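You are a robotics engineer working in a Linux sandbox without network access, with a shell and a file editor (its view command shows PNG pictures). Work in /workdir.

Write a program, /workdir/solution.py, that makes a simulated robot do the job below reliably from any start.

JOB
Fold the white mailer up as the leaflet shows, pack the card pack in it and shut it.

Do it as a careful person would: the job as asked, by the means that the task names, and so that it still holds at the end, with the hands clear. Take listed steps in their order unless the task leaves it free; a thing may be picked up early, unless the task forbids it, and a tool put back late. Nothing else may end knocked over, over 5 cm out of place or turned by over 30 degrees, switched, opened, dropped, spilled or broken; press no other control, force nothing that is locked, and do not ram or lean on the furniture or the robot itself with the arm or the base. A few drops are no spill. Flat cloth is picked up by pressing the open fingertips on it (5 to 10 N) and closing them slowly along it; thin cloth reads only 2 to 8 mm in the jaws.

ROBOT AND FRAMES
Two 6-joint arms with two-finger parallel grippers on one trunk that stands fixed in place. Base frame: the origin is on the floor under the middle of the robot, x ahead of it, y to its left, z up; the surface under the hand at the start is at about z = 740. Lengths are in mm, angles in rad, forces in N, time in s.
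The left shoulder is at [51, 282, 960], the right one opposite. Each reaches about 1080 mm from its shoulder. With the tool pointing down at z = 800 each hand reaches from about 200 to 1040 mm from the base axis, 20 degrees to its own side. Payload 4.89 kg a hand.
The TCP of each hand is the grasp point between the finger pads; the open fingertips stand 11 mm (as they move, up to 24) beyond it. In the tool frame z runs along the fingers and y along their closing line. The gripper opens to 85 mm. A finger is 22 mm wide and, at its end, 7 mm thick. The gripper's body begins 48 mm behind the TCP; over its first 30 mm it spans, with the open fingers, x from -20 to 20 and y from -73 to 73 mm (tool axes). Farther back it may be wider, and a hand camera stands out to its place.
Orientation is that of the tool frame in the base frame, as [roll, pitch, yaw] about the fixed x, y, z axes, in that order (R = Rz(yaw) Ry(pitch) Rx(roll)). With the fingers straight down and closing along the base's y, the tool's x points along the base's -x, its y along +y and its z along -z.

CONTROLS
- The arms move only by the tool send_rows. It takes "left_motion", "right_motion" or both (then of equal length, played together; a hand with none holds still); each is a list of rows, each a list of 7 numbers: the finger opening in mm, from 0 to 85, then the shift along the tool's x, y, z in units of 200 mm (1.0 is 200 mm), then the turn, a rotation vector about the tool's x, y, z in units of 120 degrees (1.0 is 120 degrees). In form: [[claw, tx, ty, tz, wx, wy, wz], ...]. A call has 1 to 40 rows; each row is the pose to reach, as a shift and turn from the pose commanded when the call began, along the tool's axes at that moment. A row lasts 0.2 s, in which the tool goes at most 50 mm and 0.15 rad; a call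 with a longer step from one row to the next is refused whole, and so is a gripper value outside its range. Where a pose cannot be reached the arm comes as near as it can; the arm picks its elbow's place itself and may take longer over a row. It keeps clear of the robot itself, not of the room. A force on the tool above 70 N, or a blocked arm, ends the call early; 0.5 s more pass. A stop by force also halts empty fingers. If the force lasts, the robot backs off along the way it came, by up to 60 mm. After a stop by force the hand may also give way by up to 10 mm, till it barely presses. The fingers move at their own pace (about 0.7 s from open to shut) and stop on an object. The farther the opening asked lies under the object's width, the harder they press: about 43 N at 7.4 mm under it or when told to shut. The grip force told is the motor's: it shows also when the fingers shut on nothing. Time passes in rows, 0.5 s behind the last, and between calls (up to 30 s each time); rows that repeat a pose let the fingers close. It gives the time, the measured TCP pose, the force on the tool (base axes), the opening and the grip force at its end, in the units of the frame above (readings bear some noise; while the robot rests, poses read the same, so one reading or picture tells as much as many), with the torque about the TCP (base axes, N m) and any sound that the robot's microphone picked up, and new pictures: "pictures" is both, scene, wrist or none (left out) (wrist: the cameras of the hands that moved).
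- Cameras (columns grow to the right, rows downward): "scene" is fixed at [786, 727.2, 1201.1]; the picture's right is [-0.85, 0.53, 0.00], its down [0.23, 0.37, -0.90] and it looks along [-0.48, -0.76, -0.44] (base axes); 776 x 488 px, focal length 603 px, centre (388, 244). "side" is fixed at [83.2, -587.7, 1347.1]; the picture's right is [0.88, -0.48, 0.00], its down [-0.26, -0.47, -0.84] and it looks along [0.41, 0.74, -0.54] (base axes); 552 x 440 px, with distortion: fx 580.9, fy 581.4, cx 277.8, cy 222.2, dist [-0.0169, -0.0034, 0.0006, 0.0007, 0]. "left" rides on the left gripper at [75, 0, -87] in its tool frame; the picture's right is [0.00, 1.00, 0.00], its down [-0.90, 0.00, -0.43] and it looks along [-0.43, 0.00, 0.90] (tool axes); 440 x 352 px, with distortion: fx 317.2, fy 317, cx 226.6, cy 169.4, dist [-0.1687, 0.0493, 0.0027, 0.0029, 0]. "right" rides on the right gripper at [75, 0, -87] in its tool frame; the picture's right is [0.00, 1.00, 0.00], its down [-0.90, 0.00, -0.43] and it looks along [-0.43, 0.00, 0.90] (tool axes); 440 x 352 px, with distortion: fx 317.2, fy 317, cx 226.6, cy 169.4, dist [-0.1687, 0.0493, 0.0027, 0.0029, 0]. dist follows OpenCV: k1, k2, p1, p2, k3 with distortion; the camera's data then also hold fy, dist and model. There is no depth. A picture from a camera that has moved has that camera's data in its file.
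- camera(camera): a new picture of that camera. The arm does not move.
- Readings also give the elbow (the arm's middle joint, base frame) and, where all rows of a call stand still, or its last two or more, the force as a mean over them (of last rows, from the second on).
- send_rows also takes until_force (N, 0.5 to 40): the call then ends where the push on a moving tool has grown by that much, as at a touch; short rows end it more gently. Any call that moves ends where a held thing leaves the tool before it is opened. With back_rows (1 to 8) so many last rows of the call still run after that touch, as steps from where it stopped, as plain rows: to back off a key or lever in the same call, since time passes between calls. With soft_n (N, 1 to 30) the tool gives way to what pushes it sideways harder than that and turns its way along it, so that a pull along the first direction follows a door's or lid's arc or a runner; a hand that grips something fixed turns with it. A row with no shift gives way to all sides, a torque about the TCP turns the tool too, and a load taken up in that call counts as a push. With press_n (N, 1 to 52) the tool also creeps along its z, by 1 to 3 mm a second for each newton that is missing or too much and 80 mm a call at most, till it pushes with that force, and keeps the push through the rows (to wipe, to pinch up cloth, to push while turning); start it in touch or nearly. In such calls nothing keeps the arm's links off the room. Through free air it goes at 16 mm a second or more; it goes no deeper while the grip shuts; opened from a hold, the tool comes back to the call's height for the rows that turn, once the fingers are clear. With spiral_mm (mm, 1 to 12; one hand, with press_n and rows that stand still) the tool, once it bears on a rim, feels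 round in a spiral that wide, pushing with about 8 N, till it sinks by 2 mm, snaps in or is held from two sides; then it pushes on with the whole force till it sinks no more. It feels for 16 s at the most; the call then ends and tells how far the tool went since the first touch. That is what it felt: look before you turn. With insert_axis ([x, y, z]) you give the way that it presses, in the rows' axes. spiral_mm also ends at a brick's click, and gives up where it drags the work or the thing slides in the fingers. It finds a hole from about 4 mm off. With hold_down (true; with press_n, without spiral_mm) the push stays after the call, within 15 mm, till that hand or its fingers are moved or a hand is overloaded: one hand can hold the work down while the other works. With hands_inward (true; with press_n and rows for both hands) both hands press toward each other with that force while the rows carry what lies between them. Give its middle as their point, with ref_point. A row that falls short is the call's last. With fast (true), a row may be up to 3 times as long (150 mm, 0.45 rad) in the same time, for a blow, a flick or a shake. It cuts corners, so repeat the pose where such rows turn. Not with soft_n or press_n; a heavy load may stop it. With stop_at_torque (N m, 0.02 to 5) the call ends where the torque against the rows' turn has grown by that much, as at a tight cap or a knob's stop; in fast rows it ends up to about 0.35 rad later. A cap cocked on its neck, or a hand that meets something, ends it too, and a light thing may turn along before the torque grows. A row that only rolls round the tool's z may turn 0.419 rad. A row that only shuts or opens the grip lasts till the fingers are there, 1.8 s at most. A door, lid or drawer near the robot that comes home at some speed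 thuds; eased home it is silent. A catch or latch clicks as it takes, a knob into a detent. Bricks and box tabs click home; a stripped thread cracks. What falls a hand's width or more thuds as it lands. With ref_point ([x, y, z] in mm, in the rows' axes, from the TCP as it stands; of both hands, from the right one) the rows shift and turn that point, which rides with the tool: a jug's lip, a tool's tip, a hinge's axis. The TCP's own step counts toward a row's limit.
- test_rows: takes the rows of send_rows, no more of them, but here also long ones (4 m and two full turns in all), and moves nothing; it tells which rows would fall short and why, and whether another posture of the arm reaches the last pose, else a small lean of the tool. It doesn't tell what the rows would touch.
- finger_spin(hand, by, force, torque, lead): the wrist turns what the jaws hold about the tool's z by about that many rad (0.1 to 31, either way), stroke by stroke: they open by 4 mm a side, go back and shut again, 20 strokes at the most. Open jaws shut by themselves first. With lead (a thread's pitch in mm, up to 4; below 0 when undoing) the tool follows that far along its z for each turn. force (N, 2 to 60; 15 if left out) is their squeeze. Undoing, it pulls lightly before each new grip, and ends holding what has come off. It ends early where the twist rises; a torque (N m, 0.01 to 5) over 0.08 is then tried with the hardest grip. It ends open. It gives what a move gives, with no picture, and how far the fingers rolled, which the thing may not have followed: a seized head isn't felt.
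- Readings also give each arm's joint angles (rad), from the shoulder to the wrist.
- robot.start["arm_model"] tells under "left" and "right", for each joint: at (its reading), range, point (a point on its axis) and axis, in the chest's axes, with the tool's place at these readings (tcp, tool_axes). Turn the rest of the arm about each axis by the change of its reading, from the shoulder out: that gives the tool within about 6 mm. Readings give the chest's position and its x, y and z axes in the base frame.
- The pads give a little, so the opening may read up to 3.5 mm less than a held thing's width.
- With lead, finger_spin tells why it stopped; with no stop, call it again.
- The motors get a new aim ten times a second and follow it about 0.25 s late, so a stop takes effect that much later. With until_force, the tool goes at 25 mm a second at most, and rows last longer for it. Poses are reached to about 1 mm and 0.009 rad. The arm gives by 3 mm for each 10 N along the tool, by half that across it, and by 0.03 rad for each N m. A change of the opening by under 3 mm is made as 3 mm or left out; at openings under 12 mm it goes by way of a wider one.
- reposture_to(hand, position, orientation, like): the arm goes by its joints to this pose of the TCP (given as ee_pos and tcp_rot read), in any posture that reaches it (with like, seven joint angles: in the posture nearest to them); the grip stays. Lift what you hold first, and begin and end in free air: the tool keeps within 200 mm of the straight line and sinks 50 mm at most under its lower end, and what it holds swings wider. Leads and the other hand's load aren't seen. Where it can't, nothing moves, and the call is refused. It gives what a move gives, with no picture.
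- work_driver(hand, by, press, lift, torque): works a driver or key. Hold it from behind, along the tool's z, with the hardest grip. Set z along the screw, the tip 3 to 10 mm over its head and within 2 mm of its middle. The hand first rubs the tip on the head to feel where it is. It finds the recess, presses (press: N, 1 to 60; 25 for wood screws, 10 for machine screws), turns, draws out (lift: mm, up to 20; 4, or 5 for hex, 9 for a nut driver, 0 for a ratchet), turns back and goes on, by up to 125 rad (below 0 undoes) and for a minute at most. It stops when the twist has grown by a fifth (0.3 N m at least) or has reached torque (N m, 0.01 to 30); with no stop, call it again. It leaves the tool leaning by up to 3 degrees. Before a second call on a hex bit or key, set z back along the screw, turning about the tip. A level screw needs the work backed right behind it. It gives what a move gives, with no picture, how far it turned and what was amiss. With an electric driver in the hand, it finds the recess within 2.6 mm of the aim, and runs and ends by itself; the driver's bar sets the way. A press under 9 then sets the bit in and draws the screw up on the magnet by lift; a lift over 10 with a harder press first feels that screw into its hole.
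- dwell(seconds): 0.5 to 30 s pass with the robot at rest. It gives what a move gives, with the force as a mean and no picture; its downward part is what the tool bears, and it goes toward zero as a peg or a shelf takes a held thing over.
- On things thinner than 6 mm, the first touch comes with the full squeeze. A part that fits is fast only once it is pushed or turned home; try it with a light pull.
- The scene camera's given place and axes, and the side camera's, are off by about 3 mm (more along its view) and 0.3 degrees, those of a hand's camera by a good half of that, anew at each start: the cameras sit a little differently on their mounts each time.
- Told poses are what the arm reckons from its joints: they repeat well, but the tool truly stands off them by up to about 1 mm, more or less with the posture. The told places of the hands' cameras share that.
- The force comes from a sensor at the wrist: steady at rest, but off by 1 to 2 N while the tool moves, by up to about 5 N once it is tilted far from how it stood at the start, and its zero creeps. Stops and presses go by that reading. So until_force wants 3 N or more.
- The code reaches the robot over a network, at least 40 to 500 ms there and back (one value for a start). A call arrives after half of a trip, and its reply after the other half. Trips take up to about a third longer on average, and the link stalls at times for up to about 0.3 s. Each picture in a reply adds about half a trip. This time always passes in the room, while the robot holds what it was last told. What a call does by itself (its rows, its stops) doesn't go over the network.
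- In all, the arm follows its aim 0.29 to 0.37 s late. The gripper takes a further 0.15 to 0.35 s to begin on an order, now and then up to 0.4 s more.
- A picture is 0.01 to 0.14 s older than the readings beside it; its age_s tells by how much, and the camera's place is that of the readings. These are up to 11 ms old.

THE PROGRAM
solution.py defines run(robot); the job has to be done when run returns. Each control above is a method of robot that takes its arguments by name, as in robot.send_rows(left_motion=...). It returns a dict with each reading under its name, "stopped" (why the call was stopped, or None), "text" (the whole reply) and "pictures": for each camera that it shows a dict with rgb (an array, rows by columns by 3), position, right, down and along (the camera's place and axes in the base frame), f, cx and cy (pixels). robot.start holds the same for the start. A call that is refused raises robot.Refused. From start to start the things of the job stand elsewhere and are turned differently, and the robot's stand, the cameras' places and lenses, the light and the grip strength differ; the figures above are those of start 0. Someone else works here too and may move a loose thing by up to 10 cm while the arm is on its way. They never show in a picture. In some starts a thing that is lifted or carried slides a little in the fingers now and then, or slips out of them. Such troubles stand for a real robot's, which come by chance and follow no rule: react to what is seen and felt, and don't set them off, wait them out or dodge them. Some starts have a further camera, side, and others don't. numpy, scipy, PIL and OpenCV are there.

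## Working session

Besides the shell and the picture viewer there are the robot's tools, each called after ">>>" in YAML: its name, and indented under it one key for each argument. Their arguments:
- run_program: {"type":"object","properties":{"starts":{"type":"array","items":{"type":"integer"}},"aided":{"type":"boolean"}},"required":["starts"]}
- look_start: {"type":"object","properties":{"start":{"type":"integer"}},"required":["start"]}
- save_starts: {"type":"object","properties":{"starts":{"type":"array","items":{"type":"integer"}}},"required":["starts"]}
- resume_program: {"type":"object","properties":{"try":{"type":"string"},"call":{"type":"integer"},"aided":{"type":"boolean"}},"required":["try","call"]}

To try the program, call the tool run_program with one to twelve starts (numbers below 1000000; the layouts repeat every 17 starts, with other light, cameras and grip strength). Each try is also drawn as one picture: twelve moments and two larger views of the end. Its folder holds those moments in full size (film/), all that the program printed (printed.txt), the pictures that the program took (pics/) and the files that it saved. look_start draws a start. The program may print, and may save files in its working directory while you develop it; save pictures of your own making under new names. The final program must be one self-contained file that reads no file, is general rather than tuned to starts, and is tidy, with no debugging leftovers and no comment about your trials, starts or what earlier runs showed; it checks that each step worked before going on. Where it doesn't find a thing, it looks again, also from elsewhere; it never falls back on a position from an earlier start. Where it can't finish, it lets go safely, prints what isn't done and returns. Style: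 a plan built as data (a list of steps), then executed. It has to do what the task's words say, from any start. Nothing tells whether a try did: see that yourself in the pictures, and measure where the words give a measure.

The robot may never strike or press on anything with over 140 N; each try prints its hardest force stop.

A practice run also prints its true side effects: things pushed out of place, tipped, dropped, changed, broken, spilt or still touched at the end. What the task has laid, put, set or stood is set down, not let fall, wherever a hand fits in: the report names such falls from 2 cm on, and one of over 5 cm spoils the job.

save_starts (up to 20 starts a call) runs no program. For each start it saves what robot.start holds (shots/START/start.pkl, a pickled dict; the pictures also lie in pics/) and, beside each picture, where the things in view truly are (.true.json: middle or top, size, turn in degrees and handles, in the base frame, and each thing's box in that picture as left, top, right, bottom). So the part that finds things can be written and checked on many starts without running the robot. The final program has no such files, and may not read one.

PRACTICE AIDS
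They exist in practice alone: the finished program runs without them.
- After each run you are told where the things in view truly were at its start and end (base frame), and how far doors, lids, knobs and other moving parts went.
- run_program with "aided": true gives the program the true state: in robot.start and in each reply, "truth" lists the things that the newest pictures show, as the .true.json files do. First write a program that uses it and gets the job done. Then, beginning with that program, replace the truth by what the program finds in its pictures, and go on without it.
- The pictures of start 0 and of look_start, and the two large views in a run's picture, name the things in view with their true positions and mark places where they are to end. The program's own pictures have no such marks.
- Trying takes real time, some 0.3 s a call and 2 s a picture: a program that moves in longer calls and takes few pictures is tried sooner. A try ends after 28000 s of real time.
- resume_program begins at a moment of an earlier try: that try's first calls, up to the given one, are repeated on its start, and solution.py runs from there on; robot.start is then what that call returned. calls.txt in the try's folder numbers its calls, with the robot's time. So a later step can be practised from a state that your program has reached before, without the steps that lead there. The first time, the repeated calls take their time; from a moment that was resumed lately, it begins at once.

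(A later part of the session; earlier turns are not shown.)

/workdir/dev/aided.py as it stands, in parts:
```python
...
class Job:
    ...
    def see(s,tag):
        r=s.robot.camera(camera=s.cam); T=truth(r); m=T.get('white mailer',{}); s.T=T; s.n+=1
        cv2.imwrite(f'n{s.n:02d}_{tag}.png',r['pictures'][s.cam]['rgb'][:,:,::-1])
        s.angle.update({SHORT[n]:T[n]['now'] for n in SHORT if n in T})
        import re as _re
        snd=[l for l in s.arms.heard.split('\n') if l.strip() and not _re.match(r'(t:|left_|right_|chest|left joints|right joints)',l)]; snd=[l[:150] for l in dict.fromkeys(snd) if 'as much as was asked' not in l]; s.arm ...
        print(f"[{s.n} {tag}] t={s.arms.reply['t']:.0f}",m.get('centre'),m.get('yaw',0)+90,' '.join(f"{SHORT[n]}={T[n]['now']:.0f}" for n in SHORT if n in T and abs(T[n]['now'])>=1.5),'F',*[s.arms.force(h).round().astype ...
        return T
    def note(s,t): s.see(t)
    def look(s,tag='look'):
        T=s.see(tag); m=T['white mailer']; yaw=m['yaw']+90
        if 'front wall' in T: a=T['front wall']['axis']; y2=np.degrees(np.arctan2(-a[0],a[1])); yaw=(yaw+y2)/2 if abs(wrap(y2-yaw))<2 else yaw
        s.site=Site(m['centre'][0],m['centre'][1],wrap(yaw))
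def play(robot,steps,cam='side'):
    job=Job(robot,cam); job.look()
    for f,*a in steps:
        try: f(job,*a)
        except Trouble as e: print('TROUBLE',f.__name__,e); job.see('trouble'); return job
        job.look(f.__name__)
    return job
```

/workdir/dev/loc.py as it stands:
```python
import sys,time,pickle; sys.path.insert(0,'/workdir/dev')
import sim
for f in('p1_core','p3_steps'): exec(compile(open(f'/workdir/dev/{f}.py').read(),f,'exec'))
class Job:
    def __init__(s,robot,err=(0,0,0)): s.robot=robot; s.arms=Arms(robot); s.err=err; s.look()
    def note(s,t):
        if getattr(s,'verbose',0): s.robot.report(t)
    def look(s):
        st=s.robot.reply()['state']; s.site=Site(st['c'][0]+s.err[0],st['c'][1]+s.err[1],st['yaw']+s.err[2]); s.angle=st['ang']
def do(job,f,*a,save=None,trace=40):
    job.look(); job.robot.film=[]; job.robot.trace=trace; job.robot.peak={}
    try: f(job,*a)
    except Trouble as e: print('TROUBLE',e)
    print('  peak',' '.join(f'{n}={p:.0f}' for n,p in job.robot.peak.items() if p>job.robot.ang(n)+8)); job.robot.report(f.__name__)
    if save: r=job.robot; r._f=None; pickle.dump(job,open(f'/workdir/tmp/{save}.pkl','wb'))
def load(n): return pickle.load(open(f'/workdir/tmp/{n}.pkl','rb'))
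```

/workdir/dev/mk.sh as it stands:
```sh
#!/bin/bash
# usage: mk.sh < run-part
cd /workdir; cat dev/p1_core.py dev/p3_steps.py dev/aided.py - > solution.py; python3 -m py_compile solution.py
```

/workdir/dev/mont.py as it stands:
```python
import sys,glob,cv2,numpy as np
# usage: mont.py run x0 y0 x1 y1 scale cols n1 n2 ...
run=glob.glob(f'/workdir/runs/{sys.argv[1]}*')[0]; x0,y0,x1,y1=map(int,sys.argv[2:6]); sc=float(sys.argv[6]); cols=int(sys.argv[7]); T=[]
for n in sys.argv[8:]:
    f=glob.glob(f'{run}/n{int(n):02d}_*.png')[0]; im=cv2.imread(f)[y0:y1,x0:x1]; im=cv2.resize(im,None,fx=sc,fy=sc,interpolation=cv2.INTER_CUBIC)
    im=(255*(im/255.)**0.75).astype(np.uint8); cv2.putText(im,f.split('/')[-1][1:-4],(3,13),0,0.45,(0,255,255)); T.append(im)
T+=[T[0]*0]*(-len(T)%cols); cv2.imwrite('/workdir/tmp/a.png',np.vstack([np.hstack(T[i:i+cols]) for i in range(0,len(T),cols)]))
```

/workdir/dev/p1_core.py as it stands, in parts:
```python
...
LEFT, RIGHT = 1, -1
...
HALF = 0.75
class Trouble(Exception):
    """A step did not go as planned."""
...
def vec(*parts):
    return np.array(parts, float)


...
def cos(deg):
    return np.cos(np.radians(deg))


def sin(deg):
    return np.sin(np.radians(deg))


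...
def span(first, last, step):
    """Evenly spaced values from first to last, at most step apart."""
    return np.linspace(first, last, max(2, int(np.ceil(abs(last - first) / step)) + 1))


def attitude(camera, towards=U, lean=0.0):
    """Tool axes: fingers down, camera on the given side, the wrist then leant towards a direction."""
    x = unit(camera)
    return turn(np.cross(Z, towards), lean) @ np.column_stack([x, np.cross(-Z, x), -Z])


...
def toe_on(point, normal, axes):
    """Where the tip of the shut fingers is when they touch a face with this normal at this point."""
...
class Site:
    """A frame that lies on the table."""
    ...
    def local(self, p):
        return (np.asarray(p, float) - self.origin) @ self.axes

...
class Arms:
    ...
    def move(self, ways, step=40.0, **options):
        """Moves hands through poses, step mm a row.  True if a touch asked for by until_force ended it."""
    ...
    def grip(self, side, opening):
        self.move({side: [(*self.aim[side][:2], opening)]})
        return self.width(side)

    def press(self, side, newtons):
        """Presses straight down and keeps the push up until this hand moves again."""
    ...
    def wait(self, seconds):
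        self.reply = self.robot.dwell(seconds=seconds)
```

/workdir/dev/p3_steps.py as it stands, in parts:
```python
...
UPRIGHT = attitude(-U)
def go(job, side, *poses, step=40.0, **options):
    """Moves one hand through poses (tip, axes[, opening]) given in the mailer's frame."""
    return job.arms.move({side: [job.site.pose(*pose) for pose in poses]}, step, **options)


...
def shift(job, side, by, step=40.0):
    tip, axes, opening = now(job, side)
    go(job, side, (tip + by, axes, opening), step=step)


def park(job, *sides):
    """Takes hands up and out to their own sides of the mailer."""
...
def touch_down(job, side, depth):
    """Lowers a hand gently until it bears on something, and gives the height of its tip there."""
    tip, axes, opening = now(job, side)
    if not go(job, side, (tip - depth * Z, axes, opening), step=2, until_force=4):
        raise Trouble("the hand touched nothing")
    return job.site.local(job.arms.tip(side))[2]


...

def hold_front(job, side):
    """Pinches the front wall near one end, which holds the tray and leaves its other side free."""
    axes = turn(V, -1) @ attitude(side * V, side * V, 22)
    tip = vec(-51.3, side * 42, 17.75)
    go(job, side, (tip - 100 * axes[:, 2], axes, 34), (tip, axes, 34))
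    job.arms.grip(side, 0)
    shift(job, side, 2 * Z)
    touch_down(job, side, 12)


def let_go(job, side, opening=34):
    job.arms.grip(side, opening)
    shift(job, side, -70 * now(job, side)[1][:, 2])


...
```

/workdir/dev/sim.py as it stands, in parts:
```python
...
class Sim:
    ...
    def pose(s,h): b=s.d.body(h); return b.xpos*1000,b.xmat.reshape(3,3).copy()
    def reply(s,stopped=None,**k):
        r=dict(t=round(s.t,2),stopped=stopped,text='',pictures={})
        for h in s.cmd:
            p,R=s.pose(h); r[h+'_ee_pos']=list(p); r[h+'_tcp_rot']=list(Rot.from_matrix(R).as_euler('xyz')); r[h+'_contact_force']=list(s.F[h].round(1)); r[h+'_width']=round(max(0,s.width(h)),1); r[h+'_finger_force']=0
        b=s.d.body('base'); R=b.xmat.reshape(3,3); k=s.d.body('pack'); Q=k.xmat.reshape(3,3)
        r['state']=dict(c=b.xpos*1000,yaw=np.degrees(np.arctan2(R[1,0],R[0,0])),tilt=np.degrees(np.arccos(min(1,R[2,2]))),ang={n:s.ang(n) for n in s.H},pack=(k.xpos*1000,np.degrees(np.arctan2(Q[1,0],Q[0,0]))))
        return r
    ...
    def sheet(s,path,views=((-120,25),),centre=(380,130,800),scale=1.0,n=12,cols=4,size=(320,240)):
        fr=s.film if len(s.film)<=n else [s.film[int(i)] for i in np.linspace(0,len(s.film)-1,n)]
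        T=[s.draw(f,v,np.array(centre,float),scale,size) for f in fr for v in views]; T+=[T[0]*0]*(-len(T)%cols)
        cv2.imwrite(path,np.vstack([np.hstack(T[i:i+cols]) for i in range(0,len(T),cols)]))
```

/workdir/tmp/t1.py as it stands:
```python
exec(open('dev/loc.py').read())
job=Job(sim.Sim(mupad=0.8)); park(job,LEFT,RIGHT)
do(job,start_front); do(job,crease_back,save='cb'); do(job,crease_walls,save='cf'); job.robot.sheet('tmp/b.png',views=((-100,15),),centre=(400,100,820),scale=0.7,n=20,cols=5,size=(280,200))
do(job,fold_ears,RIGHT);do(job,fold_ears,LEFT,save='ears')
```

View /workdir/tmp/a.png

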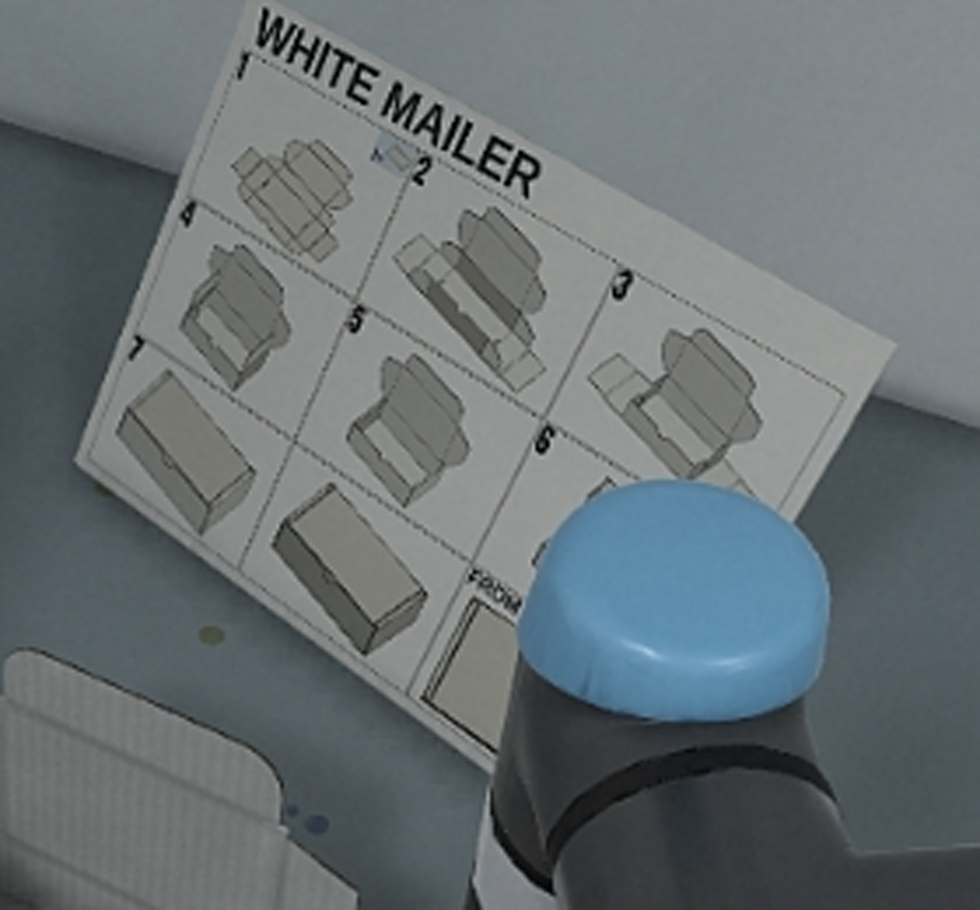

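```bash
cd /workdir
cat > dev/p4_lid.py <<'E'


# ---------------------------------------------------------------- packing and shutting

LID_HINGE = vec(51, 0, 47.85)
LID, TUCK, WING_HINGE = 99.6, 41.8, 77.5


def pack_in(job):
    """Takes the pack across its width and sets it down in the middle of the tray."""
    hold_front(job, LEFT, 35)
    centre = job.site.local(job.pack.origin)
    along = job.site.axes.T @ job.pack.axes[:, 0]
    axes, ready = attitude(along if along[0] < 0 else -along), attitude(-V)
    go(job, RIGHT, (centre + 90 * Z, axes, 85), (centre + 20 * Z, axes, 85))
    job.arms.move({RIGHT: [(*job.site.pose(centre + 10 * Z, axes, 56)[:2], 85)]}, 8)
    width = job.arms.grip(RIGHT, 46); job.note('gripped')
    if not 50 < width < 60:
        raise Trouble("the pack is not between the fingers")
    beside = vec(-30, -160, 28)
    go(job, RIGHT, (centre + 28 * Z, axes, 46), step=10)
    go(job, RIGHT, (beside, UPRIGHT @ np.eye(3), 46) if False else (vec(centre[0], centre[1], 28), ready, 46), (beside, ready, 46), step=25)
    go(job, RIGHT, (vec(-30, -160, 72), ready, 46), (vec(-30, 0, 72), ready, 46), step=25)
    go(job, RIGHT, (vec(0, 0, 72), ready, 46), (vec(0, 0, 22), ready, 46), step=8); job.note('low')
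    print('down', touch_down(job, RIGHT, 16))
    job.arms.grip(RIGHT, 64); job.note('released')
    go(job, RIGHT, (vec(0, 0, 62), ready, 64), (vec(-40, 0, 75), ready, 64), step=10)
    let_go(job, LEFT, 14)
    park(job, LEFT, RIGHT)


def sideways(side):
    return attitude(side * V, side * V, 60)


def hold_lid(job, side):
    """Pinches the upright lid through a wing that is still flat."""
    axes, tip = sideways(side), vec(51, side * 54, 100)
    go(job, side, (tip - 120 * axes[:, 2], axes, 70), (tip, axes, 70))
    if not 0.5 < job.arms.grip(side, 0) < 4:
        raise Trouble("the lid is not between the fingers")


def fold_tuck(job, angle=132):
    hinge = LID_HINGE + vec(0, -10, LID)

    def at(a, back=0.0):
        normal = U * cos(a) + Z * sin(a)
        return toe_on(hinge + 30 * (Z * cos(a) - U * sin(a)) + (HALF + back) * normal, normal, UPRIGHT), UPRIGHT
    first = at(0, 12)[0]
    go(job, RIGHT, (vec(0, -150, 230), UPRIGHT), (vec(first[0], first[1], 230), UPRIGHT), (first, UPRIGHT))
    go(job, RIGHT, *[at(a) for a in span(0, angle, 8)], step=8); job.note('tuck')
    go(job, RIGHT, *[at(a, 3) for a in span(angle, 60, 10)], step=12)
    go(job, RIGHT, (vec(0, -40, 220), UPRIGHT), (vec(30, -220, 220), UPRIGHT))


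def fold_wing(job, side, gap):
    """Sweeps a wing in with the front finger, then squeezes it against the lid until the jaws are gap apart."""
    axes, opening = sideways(side), 70

    def at(v, ahead, opening=opening):
        """The pose with the tip of the front finger's pad at v and so far ahead of the lid."""
        return vec(51 - ahead + opening / 2, side * v, 100), axes, opening
    first = at(98, -26)
    go(job, side, (first[0] - 70 * axes[:, 2], axes, opening), first)
    go(job, side, at(98, -10), at(98, 5), at(92, 17), at(82, 24), at(68, 26), at(56, 24), at(46, 22), step=6); job.note('swept')
    go(job, side, at(44, 26, 52), at(40, gap / 2, gap), step=6)
    job.arms.grip(side, gap); job.note('squeezed')


def leave_wing(job, side):
    job.arms.grip(side, 70)
    shift(job, side, -110 * sideways(side)[:, 2], 15)


def fold_lid_flaps(job):
    hold_lid(job, LEFT); job.note('held')
    fold_tuck(job); job.note('tucked')
    fold_wing(job, RIGHT, 0)
    let_go(job, LEFT, 20)
    fold_wing(job, LEFT, 15)
    leave_wing(job, LEFT)
    leave_wing(job, RIGHT)
    park(job, LEFT, RIGHT)


def shut_lid(job):
    """The rear fingertip lowers the lid while the front pad keeps the tuck flap inside the front wall."""
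    axes, opening = attitude(-V), 70

    def at(a, reach):
        touch = LID_HINGE + reach * vec(-cos(a), 0, sin(a)) + HALF * vec(sin(a), 0, cos(a))
        return touch - U * opening / 2, axes, opening
    first = at(98, 80)[0]
    go(job, RIGHT, (vec(0, -150, 200), axes, opening), (vec(first[0], 0, 200), axes, opening), at(98, 80))
    go(job, RIGHT, *[at(a, np.interp(a, [40, 98], [58, 80])) for a in span(98, 40, 4)], step=6); job.note('half')
    behind = attitude(V, vec(cos(50), sin(50), 0), 45)
    stop = toe_on(vec(52.5, 5, 28), U, behind)
    go(job, LEFT, (vec(60, 200, 120), behind), (stop + vec(25, 110, 40), behind), (stop + vec(12, 0, 0), behind))
    go(job, LEFT, (stop, behind), step=4); job.note('backed')
    go(job, RIGHT, at(38, 45), at(36, 26), step=3); job.note('in')
    go(job, RIGHT, at(30, 26), at(25, 26), at(18, 28), at(12, 30), step=2); job.note('low')
    shift(job, RIGHT, vec(-10, 0, 50), 10); job.note('free')
    go(job, RIGHT, (vec(-30, 0, 105), axes))
    go(job, RIGHT, (vec(-30, 0, 47), axes), step=4); job.note('shut')
    shift(job, RIGHT, 50 * Z, 10)
    go(job, LEFT, (stop + vec(15, 0, 0), behind), (stop + vec(25, 110, 40), behind))
    park(job, LEFT, RIGHT)
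E
python3 - <<'E'
import re
s=open('/workdir/dev/p3_steps.py').read()
s=s.replace('def hold_front(job, side):','def hold_front(job, side, lean=22):').replace('attitude(side * V, side * V, 22)','attitude(side * V, side * V, lean)')
open('/workdir/dev/p3_steps.py','w').write(s)
s=open('/workdir/dev/loc.py').read()
s=s.replace("('p1_core','p3_steps')","('p1_core','p3_steps','p4_lid')").replace("s.angle=st['ang']","s.angle=st['ang']; s.pack=Site(*st['pack'][0][:2],st['pack'][1])")
open('/workdir/dev/loc.py','w').write(s)
s=open('/workdir/dev/aided.py').read()
s=s.replace("        s.site=Site(m","        if 'card pack' in T: s.pack=Site(*T['card pack']['centre'][:2],T['card pack']['yaw'])\n        s.site=Site(m")
open('/workdir/dev/aided.py','w').write(s)
E
sed -i 's#dev/p3_steps.py#dev/p3_steps.py dev/p4_lid.py#' dev/mk.sh
cat > tmp/t2.py <<'E'
exec(open('dev/loc.py').read())
ang=dict(F=90,B=90,lfe=90,rfe=90,lbe=90,rbe=90,lO=90,rO=90,lT=90,rT=90,lI=90,rI=90)
job=Job(sim.Sim(mupad=0.55,ang=ang)); park(job,LEFT,RIGHT); job.verbose=1
do(job,pack_in,save='packed'); print(job.robot.reply()['state']['pack'])
do(job,fold_lid_flaps,save='flaps'); job.robot.sheet('tmp/b.png',views=((-140,20),),centre=(400,130,850),scale=0.8,n=20,cols=5,size=(300,220))
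do(job,shut_lid,save='shut');job.robot.sheet('tmp/c.png',views=((-90,5),),centre=(370,130,830),scale=1.1,n=20,cols=5,size=(300,220))
E
time python3 tmp/t2.py
```

```text
[gripped] t=12 c=[360.  129.9] yaw=-0.1 tilt=0 | F=89 B=90 lfe=90 lbe=90 lO=90 lT=90 lI=90 rfe=90 rbe=90 rO=90 rT=90 rI=90 | latched r l
     hits La_pad>F:37.9 Lb_pad>F:38.5 Lb_back>F:30.0 Ra_pad>pack:5.7 Rb_pad>pack:5.7
[low] t=22 c=[360.  129.2] yaw=0.0 tilt=0 | F=89 B=83 Lid=-6 lfe=90 lbe=89 lO=90 lT=90 lI=90 rfe=90 rbe=89 rO=90 rT=90 rI=90 | latched r l
     hits La_pad>F:42.1 Lb_pad>F:38.6 Lb_back>F:30.3 Ra_pad>pack:5.8 Rb_pad>pack:5.8 Rb_kn>T:1.3 Rb_kn>Lid:2.3
     near {'hh': (14, 'left_aux', 'right_aux', 21.4)}
down 11.73348639688902
[released] t=24 c=[360.4 128.3] yaw=0.0 tilt=0 | F=89 B=83 Lid=-10 lfe=90 lbe=89 lO=90 lT=90 lI=90 rfe=90 rbe=89 rO=90 rT=90 rI=90 | latched r l
     hits La_pad>F:39.0 Lb_pad>F:37.7 Rb_kn>Lid:3.9 Ra_pad>pack:17.5 Rb_pad>pack:18.8 Lb_back>F:25.5
     near {'hh': (14, 'left_aux', 'right_aux', 24.2)}
  peak 
[pack_in] t=32 c=[359.6 127.9] yaw=-0.1 tilt=0 | F=90 B=90 lfe=90 lbe=90 lO=90 lT=90 lI=90 rfe=90 rbe=90 rO=90 rT=90 rI=90 | latched r l
     hits La_pad>F:36.4 Lb_pad>F:36.5 Rb_kn>Lid:3.3 La_kn>lI:10.3 Rb_kn>T:0.8
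     near {'hh': (14, 'left_aux', 'right_aux', 24.8)}
(array([369.47082252, 116.39998738, 753.54421645]), np.float64(98.07208193693283))
[held] t=37 c=[359.3 124.3] yaw=-0.3 tilt=0 | F=90 B=90 lfe=90 lbe=90 lO=90 lT=90 lI=90 rfe=90 rbe=90 rO=90 rT=90 rI=90 | latched r l
     hits L_palm>lW:9.6 La_pad>Lid:4.0 Lb_pad>Lid:6.6 La_pad>lW:2.1 Lb_pad>lW:2.0
[tuck] t=44 c=[359.3 124. ] yaw=-0.4 tilt=0 | F=90 B=89 T=130 lfe=90 lbe=90 lO=90 lT=90 lI=90 rfe=90 rbe=90 rO=90 rT=90 rI=90 | latched r l
     hits La_pad>Lid:12.9 Lb_pad>Lid:18.2 L_palm>lW:2.6 La_pad>lW:7.6 Lb_pad>lW:13.3 Ra_pad>T:3.7 Rb_pad>T:3.7
[tucked] t=48 c=[358.7 123.8] yaw=-0.1 tilt=0 | F=90 B=89 T=71 lfe=90 lbe=90 lO=90 lT=90 lI=90 rfe=90 rbe=90 rO=90 rT=90 rI=90 | latched r l
     hits La_pad>Lid:8.7 Lb_pad>Lid:10.5 Ra_pad>T:1.6 Rb_pad>T:2.5 L_palm>lW:2.4 La_pad>lW:6.5 Lb_pad>lW:5.9
[swept] t=57 c=[359.4 123.8] yaw=0.6 tilt=0 | F=90 B=87 Lid=2 T=71 lfe=90 lbe=90 lO=90 lT=90 lI=90 rfe=90 rbe=90 rW=140 rO=90 rT=90 rI=90 | latched r l
     hits La_pad>Lid:15.5 Lb_pad>Lid:13.5 L_palm>lW:3.4 La_pad>lW:7.2 Lb_pad>lW:6.5 Ra_back>rW:2.1 Ra_pad>rW:4.1 Ra_kn>rW:5.3
[squeezed] t=59 c=[360.  122.8] yaw=-0.1 tilt=0 | F=90 B=90 T=71 lfe=90 lbe=90 lO=90 lT=90 lI=90 rfe=90 rbe=90 rW=180 rO=90 rT=90 rI=90 | latched r l
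     hits La_pad>Lid:21.2 Lb_pad>Lid:12.4 L_palm>lW:1.9 La_pad>lW:8.5 Lb_pad>lW:7.0 Ra_pad>rW:7.1 Ra_kn>rW:3.4 Rb_pad>Lid:7.0 Ra_pad>Lid:5.8 Rb_pad>rW:3.0
[swept] t=67 c=[359.5 121.7] yaw=-0.2 tilt=0 | F=90 B=89 T=71 lfe=90 lbe=90 lW=142 lO=90 lT=90 lI=90 rfe=90 rbe=90 rW=180 rO=90 rT=90 rI=90 | latched r l
     hits La_pad>Lid:5.2 Lb_pad>Lid:4.3 Ra_pad>Lid:11.3 Rb_pad>Lid:15.4 La_pad>lW:1.4 Lb_pad>lW:3.7 Ra_pad>rW:14.3 Rb_pad>rW:12.0 Lb_back>lW:1.5
[squeezed] t=69 c=[361.7 123.1] yaw=-0.7 tilt=0 | F=90 B=90 T=71 lfe=90 lbe=90 lW=164 lO=90 lT=90 lI=90 rfe=90 rbe=90 rW=180 rO=90 rT=90 rI=90 | latched r l
     hits Ra_pad>Lid:7.7 Rb_pad>Lid:16.6 Lb_pad>lW:6.3 Ra_pad>rW:11.8 Rb_pad>rW:7.5
  peak T=130 lW=164 rW=180
[fold_lid_flaps] t=78 c=[368.2 125. ] yaw=0.2 tilt=0 | F=90 B=91 T=71 lfe=90 lbe=90 lW=91 lO=90 lT=90 lI=90 rfe=90 rbe=90 rW=101 rO=90 rT=90 rI=90 | latched r l
     hits Ra_pad>Lid:14.2 Rb_pad>Lid:16.2 Lb_pad>lW:3.4 Ra_pad>rW:5.1 Rb_pad>rW:15.0 Rb_kn>Lid:1.2 Ra_kn>rW:0.6
[half] t=86 c=[363.1 125.9] yaw=0.2 tilt=0 | F=90 B=91 Lid=43 T=72 lfe=90 lbe=90 lW=91 lO=90 lT=90 lI=90 rfe=90 rbe=90 rW=101 rO=90 rT=90 rI=90 | latched r l
     hits Rb_pad>Lid:1.9 Ra_pad>T:0.8
[backed] t=92 c=[358.8 125.9] yaw=0.2 tilt=0 | F=90 B=91 Lid=39 T=73 lfe=90 lbe=90 lW=91 lO=90 lT=90 lI=90 rfe=90 rbe=90 rW=101 rO=90 rT=90 rI=90 | latched r l
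     hits Rb_pad>Lid:2.4 Ra_pad>T:1.0
     near {'hh': (37, 'leftb_kn', 'rightb_kn', 92.0)}
[in] t=95 c=[360.5 125.9] yaw=0.2 tilt=13 | F=89 B=83 Lid=71 T=101 lfe=90 lbe=90 lW=91 lO=90 lT=90 lI=90 rfe=90 rbe=90 rW=101 rO=90 rT=90 rI=90 | latched r l
     hits Rb_pad>Lid:5.1 Ra_pad>T:2.0 Ra_kn>T:2.4 Lb_back>B:2.1
     near {'hh': (17, 'leftb_kn', 'rightb_back', 94.6)}
[low] t=97 c=[360.2 125.9] yaw=0.2 tilt=6 | F=87 B=83 Lid=87 T=89 lfe=90 lbe=89 lW=91 lO=90 lT=90 lI=90 rfe=90 rbe=89 rW=101 rO=90 rT=90 rI=90 | latched r l
     hits Ra_pad>F:0.4 Lb_back>B:3.2 Rb_pad>Lid:9.6 Ra_pad>T:1.4 Ra_kn>T:5.1 Ra_back>F:0.6
     near {'hh': (18, 'leftb_kn', 'rightb_kn', 97.0)}
[free] t=99 c=[368.3 125.9] yaw=0.1 tilt=0 | F=83 B=91 Lid=71 T=95 lfe=90 lbe=90 lW=91 lO=90 lT=90 lI=90 rfe=90 rbe=90 rW=101 rO=90 rT=90 rI=90 | latched r l
     hits Ra_pad>F:0.1 Rb_pad>Lid:2.4 Ra_pad>T:2.1
     near {'hh': (18, 'leftb_kn', 'rightb_kn', 97.4)}
[shut] t=103 c=[367.9 126.3] yaw=0.1 tilt=0 | F=83 B=91 Lid=89 T=89 lfe=90 lbe=90 lW=91 lO=90 lT=90 lI=90 rfe=90 rbe=90 rW=101 rO=90 rT=90 rI=90 | latched r l
     hits Ra_pad>Lid:1.9 Rb_pad>Lid:0.9
     near {'hh': (27, 'leftb_kn', 'rightb_kn', 103.4)}
  peak 
[shut_lid] t=110 c=[367.1 126.3] yaw=0.1 tilt=0 | F=83 B=91 Lid=83 T=93 lfe=90 lbe=90 lW=91 lO=90 lT=90 lI=90 rfe=90 rbe=90 rW=101 rO=90 rT=90 rI=90 | latched r l
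     hits Rb_pad>Lid:0.8 Ra_pad>Lid:0.1
     near {'hh': (27, 'leftb_kn', 'rightb_kn', 103.6)}
real	0m58.280s
user	0m57.150s
sys	0m0.192s
```

View /workdir/tmp/c.png

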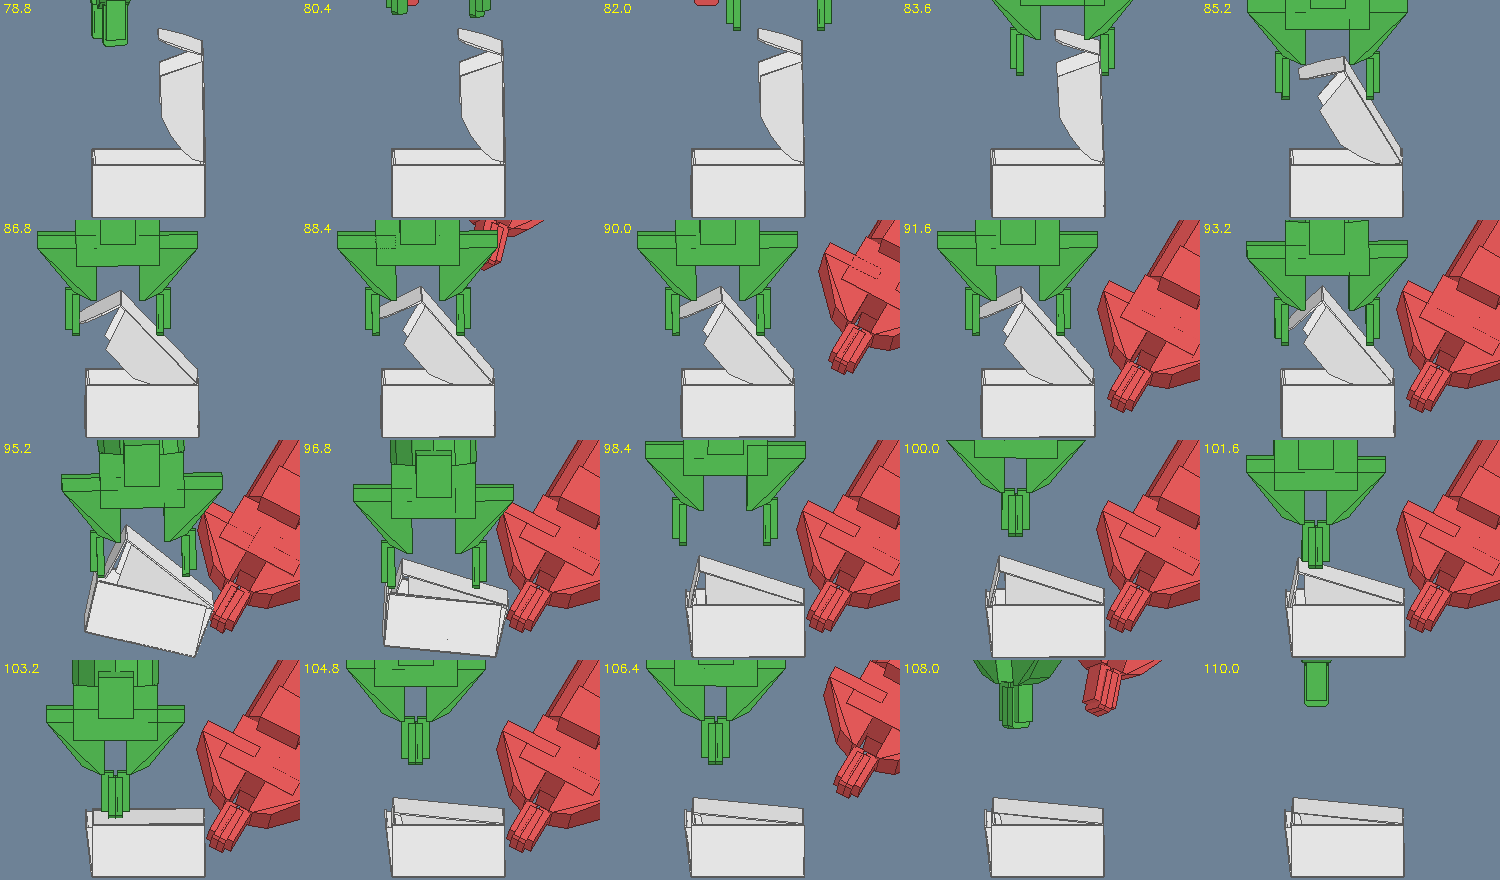

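View /workdir/tmp/b.png

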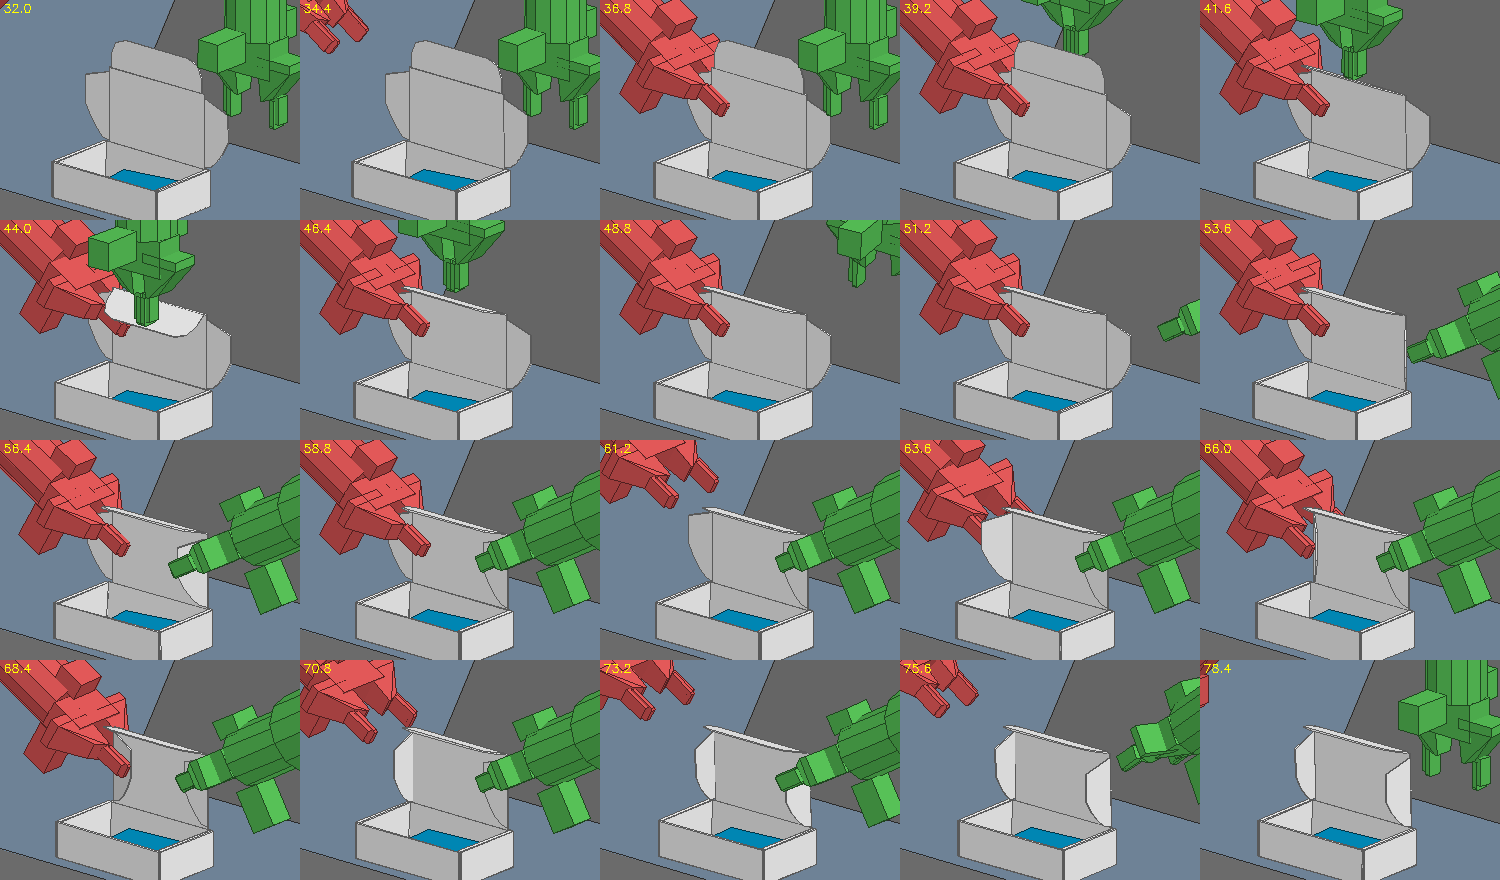

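```bash
cd /workdir; python3 - <<'E'
s=open('dev/p4_lid.py').read()
s=s.replace("hold_front(job, LEFT, 35)","hold_front(job, LEFT, 24)").replace("side * 54, 100","side * 58, 102")
s=s.replace("""    go(job, RIGHT, (beside, UPRIGHT @ np.eye(3), 46) if False else (vec(centre[0], centre[1], 28), ready, 46), (beside, ready, 46), step=25)
""","""    go(job, RIGHT, (vec(centre[0], centre[1], 28), ready, 46), (beside, ready, 46), step=25)
""")
s=s.replace("""    job.arms.grip(side, 70)
    shift(job, side, -110 * sideways(side)[:, 2], 15)""","""    axes = sideways(side)
    go(job, side, (vec(40, side * 44, 100), axes, 40), (vec(30, side * 50, 103), axes, 62), step=5)
    shift(job, side, -110 * axes[:, 2], 15)""")
s=s.replace("def at(a, reach):","def at(a, reach, opening=opening):").replace("vec(52.5, 5, 28)","vec(52.5, 5, 41)")
s=s.replace("at(38, 45), at(36, 26), step=3","at(39, 53, 65), at(38, 48, 60), at(36, 42, 56), at(36, 42, 56), step=3").replace("at(30, 26), at(25, 26), at(18, 28), at(12, 30)","at(30, 40, 56), at(25, 40, 56), at(18, 42, 56), at(11, 45, 56)")
open('dev/p4_lid.py','w').write(s)
E
dev/mk.sh <<'E'

def run(robot):
    job=play(robot,[(pack_in,),(fold_lid_flaps,),(shut_lid,)]); job.arms.wait(10); print(job.see('end')['card pack'])
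E
```

```text
(no output)
```

>>> resume_program:
  try: "030_start13"
  call: 157
  aided: true

```text
start 13: the program ran to its end; ended at 538 s after 73 calls; force stops 0; side effects: card mailer lid is still touched; card mailer flap is still touched; picture: runs/033_start13/film.png
truly, at the start (base frame, mm): white mailer middle [439.0, 173.0, 741.0], turned -93.0 degrees; card pack middle [502.0, -143.0, 752.0], turned -71.0 degrees; white mailer inside top [443.0, 173.0, 742.0], turned -93.0 degrees; white mailer right lid wing middle [584.0, 71.0, 741.0], turned to 0.0 degrees (shut 90.0, open 0.0); white mailer right back ear middle [506.0, 64.0, 741.0], turned to 0.0 degrees (shut 90.0, open 0.0); white mailer right inner wall middle [431.0, 13.0, 741.0], turned to 0.0 degrees (shut 90.0, open 0.0); white mailer left inner wall middle [447.0, 333.0, 741.0], turned to 0.0 degrees (shut 90.0, open 0.0); white mailer right wall top middle [432.0, 38.0, 741.0], turned to -0.0 degrees (shut 90.0, open 0.0); white mailer left wall top middle [446.0, 308.0, 741.0], turned to -0.0 degrees (shut 90.0, open 0.0); white mailer left back ear middle [517.0, 274.0, 741.0], turned to 0.0 degrees (shut 90.0, open 0.0); white mailer right outer wall middle [433.0, 64.0, 741.0], turned to -0.0 degrees (shut 90.0, open 0.0); mailer leaflet middle [818.0, 147.0, 873.0], turned -109.0 degrees; white mailer tuck flap middle [657.0, 162.0, 741.0], turned to -0.0 degrees (shut 90.0, open 0.0); white mailer left outer wall middle [444.0, 282.0, 741.0], turned to -0.0 degrees (shut 90.0, open 0.0); white mailer lid middle [586.0, 166.0, 741.0], turned to -0.0 degrees (shut 90.0, open 0.0); white mailer left lid wing middle [593.0, 260.0, 741.0], turned to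 0.0 degrees (shut 90.0, open 0.0)
truly, at the end (base frame, mm): white mailer middle [394.0, -14.0, 824.0], turned 175.0 degrees; card pack middle [396.0, -9.0, 836.0], turned -5.0 degrees; white mailer lid middle [391.0, -62.0, 926.0], turned to -6.3 degrees (shut 90.0, open 0.0); white mailer tuck flap middle [393.0, -45.0, 967.0], turned to 115.8 degrees (shut 90.0, open 0.0); white mailer right lid wing middle [319.0, -39.0, 929.0], turned to 103.3 degrees (shut 90.0, open 0.0); white mailer left lid wing middle [470.0, -52.0, 928.0], turned to 88.3 degrees (shut 90.0, open 0.0); white mailer back wall middle [390.0, -63.0, 853.0], turned to 88.6 degrees (shut 90.0, open 0.0); white mailer left wall top middle [479.0, -16.0, 870.0], turned to 88.3 degrees (shut 90.0, open 0.0); white mailer right wall top middle [312.0, -2.0, 871.0], turned to 81.5 degrees (shut 90.0, open 0.0); white mailer left back ear middle [476.0, -48.0, 849.0], turned to 89.4 degrees (shut 90.0, open 0.0); white mailer right back ear middle [309.0, -34.0, 850.0], turned to 89.4 degrees (shut 90.0, open 0.0); white mailer left inner wall middle [475.0, -18.0, 847.0], turned to 90.8 degrees (shut 90.0, open 0.0); white mailer right inner wall middle [314.0, -4.0, 849.0], turned to 97.6 degrees (shut 90.0, open 0.0); white mailer left outer wall middle [480.0, -19.0, 847.0], turned to 89.4 degrees (shut 90.0, open 0.0); white mailer right outer wall middle [309.0, -4.0, 848.0], turned to 89.4 degrees (shut 90.0, open 0.0); white mailer front wall middle [399.0, 39.0, 841.0], turned to 89.4 degrees (shut 90.0, open 0.0)
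truly, parts that move: white mailer right lid wing turns from 90 (shut) to 0 (open) degrees: 0 at the start, 0 to 172.1 on the way, 103.3 at the end; white mailer right back ear turns from 90 (shut) to 0 (open) degrees: 0 at the start, -13.3 to 154.3 on the way, 89.4 at the end; white mailer right inner wall turns from 90 (shut) to 0 (open) degrees: 0 at the start, 0 to 107.6 on the way, 97.6 at the end; white mailer left inner wall turns from 90 (shut) to 0 (open) degrees: 0 at the start, 0 to 102.9 on the way, 90.8 at the end; white mailer right wall top turns from 90 (shut) to 0 (open) degrees: -0 at the start, -0 to 83.1 on the way, 81.5 at the end; white mailer left wall top turns from 90 (shut) to 0 (open) degrees: -0 at the start, -0 to 88.5 on the way, 88.3 at the end; white mailer left back ear turns from 90 (shut) to 0 (open) degrees: 0 at the start, -13.3 to 156.3 on the way, 89.4 at the end; white mailer right outer wall turns from 90 (shut) to 0 (open) degrees: -0 at the start, -0 to 90.6 on the way, 89.4 at the end
 F [-1  0  2] [ 1 -1  0] w 2 64
[7 tuck] t=440 [440.0, 174.0, 741.0] -3.0 F=89 B=89 T=132 lfe=89 lbe=89 lO=89 lT=88 rT=82 lI=91 rI=97 F [ 0 -1  3] [-1 -1  4] w 2 0
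[8 tucked] t=445 [440.0, 174.0, 741.0] -3.0 F=89 B=89 T=69 lfe=89 lbe=89 rbe=89 lO=89 lT=88 rT=82 lI=91 F [ 0 -1  3] [ 0 -1  1] w 2 0
[9 swept] t=454 [440.0, 174.0, 741.0] -3.0 B=89 T=69 rW=144 lbe=89 rbe=89 lO=89 rO=89 lT=88 rT=82 lI=91 rI=97 F [0 0 3] [ 3 -1  1] w 2 71
[10 squeezed] t=458 [441.0, 174.0, 741.0] -2.0 B=89 T=69 rW=172 lbe=89 rbe=89 lO=89 rO=89 lT=88 rT=82 lI=91 rI=97 F [2 0 4] [ 2 -1  1] w 2 7
[11 swept] t=467 [443.0, 174.0, 741.0] -3.0 B=89 T=69 lW=140 rW=172 lbe=89 rbe=89 lO=89 rO=89 lT=88 rT=82 lI=91 rI=97 F [-1  1  3] [ 4 -2  1] w 71 7
[12 squeezed] t=470 [445.0, 176.0, 741.0] -5.0 B=89 T=69 lW=161 rW=172 lbe=89 rbe=89 lO=89 rO=89 lT=88 rT=82 lI=91 rI=97 F [ 0 -1  2] [ 4 -1  0] w 15 7
[13 fold_lid_flaps] t=484 [443.0, 176.0, 741.0] -5.0 T=69 lW=88 rW=104 lfe=89 rfe=89 lbe=89 rbe=89 lO=89 rO=89 lT=88 rT=82 lI=91 rI=97 F [0 0 0] [0 0 1] w 62 62
[14 half] t=493 [407.0, 179.0, 741.0] -5.0 F=89 B=92 Lid=6 T=74 lW=88 rW=103 lbe=89 lO=89 rO=90 lT=88 rT=82 lI=91 rI=97 F [0 0 0] [ 1 -2  7] w 62 71
[15 backed] t=500 [406.0, 179.0, 741.0] -5.0 F=89 B=92 Lid=7 T=76 lW=88 rW=103 lbe=89 lO=89 rO=90 lT=88 rT=82 lI=91 rI=97 F [ 0 -1  2] [ 1 -1  1] w 0 70
[16 in] t=503 [404.0, 179.0, 741.0] -5.0 F=89 B=92 T=88 lW=88 rW=103 lbe=89 rbe=90 lO=89 lT=88 rT=82 lI=91 rI=97 F [ 0 -1  1] [ 2 -4 17] w 0 62
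[17 low] t=507 [403.0, 180.0, 741.0] -5.0 F=89 B=92 Lid=5 T=86 lW=88 rW=103 lbe=89 rbe=90 lO=89 lT=88 rT=82 lI=91 rI=97 F [ 0 -1  1] [ 1 -8 43] w 0 62
[18 free] t=509 [379.0, 180.0, 764.0] -5.0 F=89 B=90 Lid=-6 T=92 lW=88 rW=103 lbe=89 rbe=89 lO=89 lT=88 rT=82 lI=91 rI=98 F [ 0 -1  1] [ 0 -1 -1] w 0 62
[19 shut] t=518 [370.0, 183.0, 741.0] -5.0 F=89 B=92 Lid=-9 T=116 lW=88 rW=103 lbe=89 rbe=90 lO=89 lT=88 rT=82 lI=91 rI=98 F [ 0 -1  1] [ 8 -8 56] w 0 52 stopped in row 15 (right hand): the held thing left the tool; the commanded pose is now the measured onet: 517.8
[20 shut_lid] t=526 [394.0, -15.0, 824.0] 265.0 F=89 B=89 Lid=-6 T=116 lW=88 rW=103 lbe=89 rbe=89 lO=89 lT=88 rT=82 lI=91 rI=98 F [0 0 1] [ 0 -1  0] w 0 40
[21 end] t=537 [394.0, -14.0, 824.0] 265.0 B=89 Lid=-6 T=116 lW=88 rW=103 lbe=89 rbe=89 lO=89 rO=89 lT=88 rT=82 lI=91 rI=98 F [0 0 0] [ 0 -1 -1] w 0 41
{'name': 'card pack', 'centre': [396.0, -9.0, 836.0], 'size': [92.0, 56.0, 24.0], 'yaw': -5.0, 'tilt': 6, 'foot_top_z': [821.0, 852.0]}
```

```bash
cd /workdir; head -7 runs/033_start13/printed.txt | cut -c1-300; grep -n camera runs/033_start13/calls.txt | tail -22 | tr '\n' ';'; python3 dev/mont.py 033 100 100 440 400 1.1 4 2 3 4 5 6 7 9 10 11 12 13 14
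```

```text
[1 look] t=382 [440.0, 173.0, 741.0] -3.0 lfe=89 rfe=89 lbe=89 rbe=89 lO=89 rO=89 lT=88 rT=82 lI=91 rI=97 F [-1  0  0] [0 0 0] w 0 34
[2 gripped] t=396 [440.0, 174.0, 741.0] -3.0 F=90 B=88 lfe=89 rfe=89 lbe=89 lO=89 rO=89 lT=88 rT=82 lI=91 rI=97 F [0 0 1] [ 0 -1  1] w 2 56
[3 low] t=410 [440.0, 174.0, 741.0] -3.0 F=89 B=85 Lid=-6 lfe=89 rfe=89 lbe=89 rbe=89 lO=89 rO=89 lT=88 rT=82 lI=91 rI=97 F [1 1 1] [-1 -1  0] w 2 56
down 12.622065620310194
[4 released] t=415 [441.0, 174.0, 741.0] -3.0 F=89 B=83 Lid=-9 lfe=89 rfe=89 lbe=89 rbe=89 lO=89 rO=89 lT=88 rT=82 lI=91 rI=97 F [3 0 1] [-3  0 -1] w 2 64
[5 pack_in] t=425 [440.0, 174.0, 741.0] -3.0 lfe=89 rfe=89 lbe=89 rbe=89 lO=89 rO=89 lT=88 rT=82 lI=91 rI=97 F [0 0 0] [ 0 -1  1] w 14 64
[6 held] t=432 [439.0, 174.0, 741.0] -3.0 F=89 B=88 Lid=2 lfe=89 lbe=89 rbe=89 lO=89 lT=88 rT=82 lI=91 F [-1  0  2] [ 1 -1  0] w 2 64
157:157 381.7 s camera;158:158 382.1 s camera;166:166 396.6 s camera;171:171 410.5 s camera;174:174 415.3 s camera;179:179 424.9 s camera;182:182 431.9 s camera;185:185 439.9 s camera;188:188 445.2 s camera;191:191 454.6 s camera;194:194 457.7 s camera;199:199 467.6 s camera;202:202 470.8 s camera;208:208 484.2 s camera;211:211 493.2 s camera;214:214 500.0 s camera;216:216 503.3 s camera;218:218 507.0 s camera;220:220 509.5 s camera;224:224 518.0 s camera;228:228 526.5 s camera;230:230 537.7 s camera;
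```

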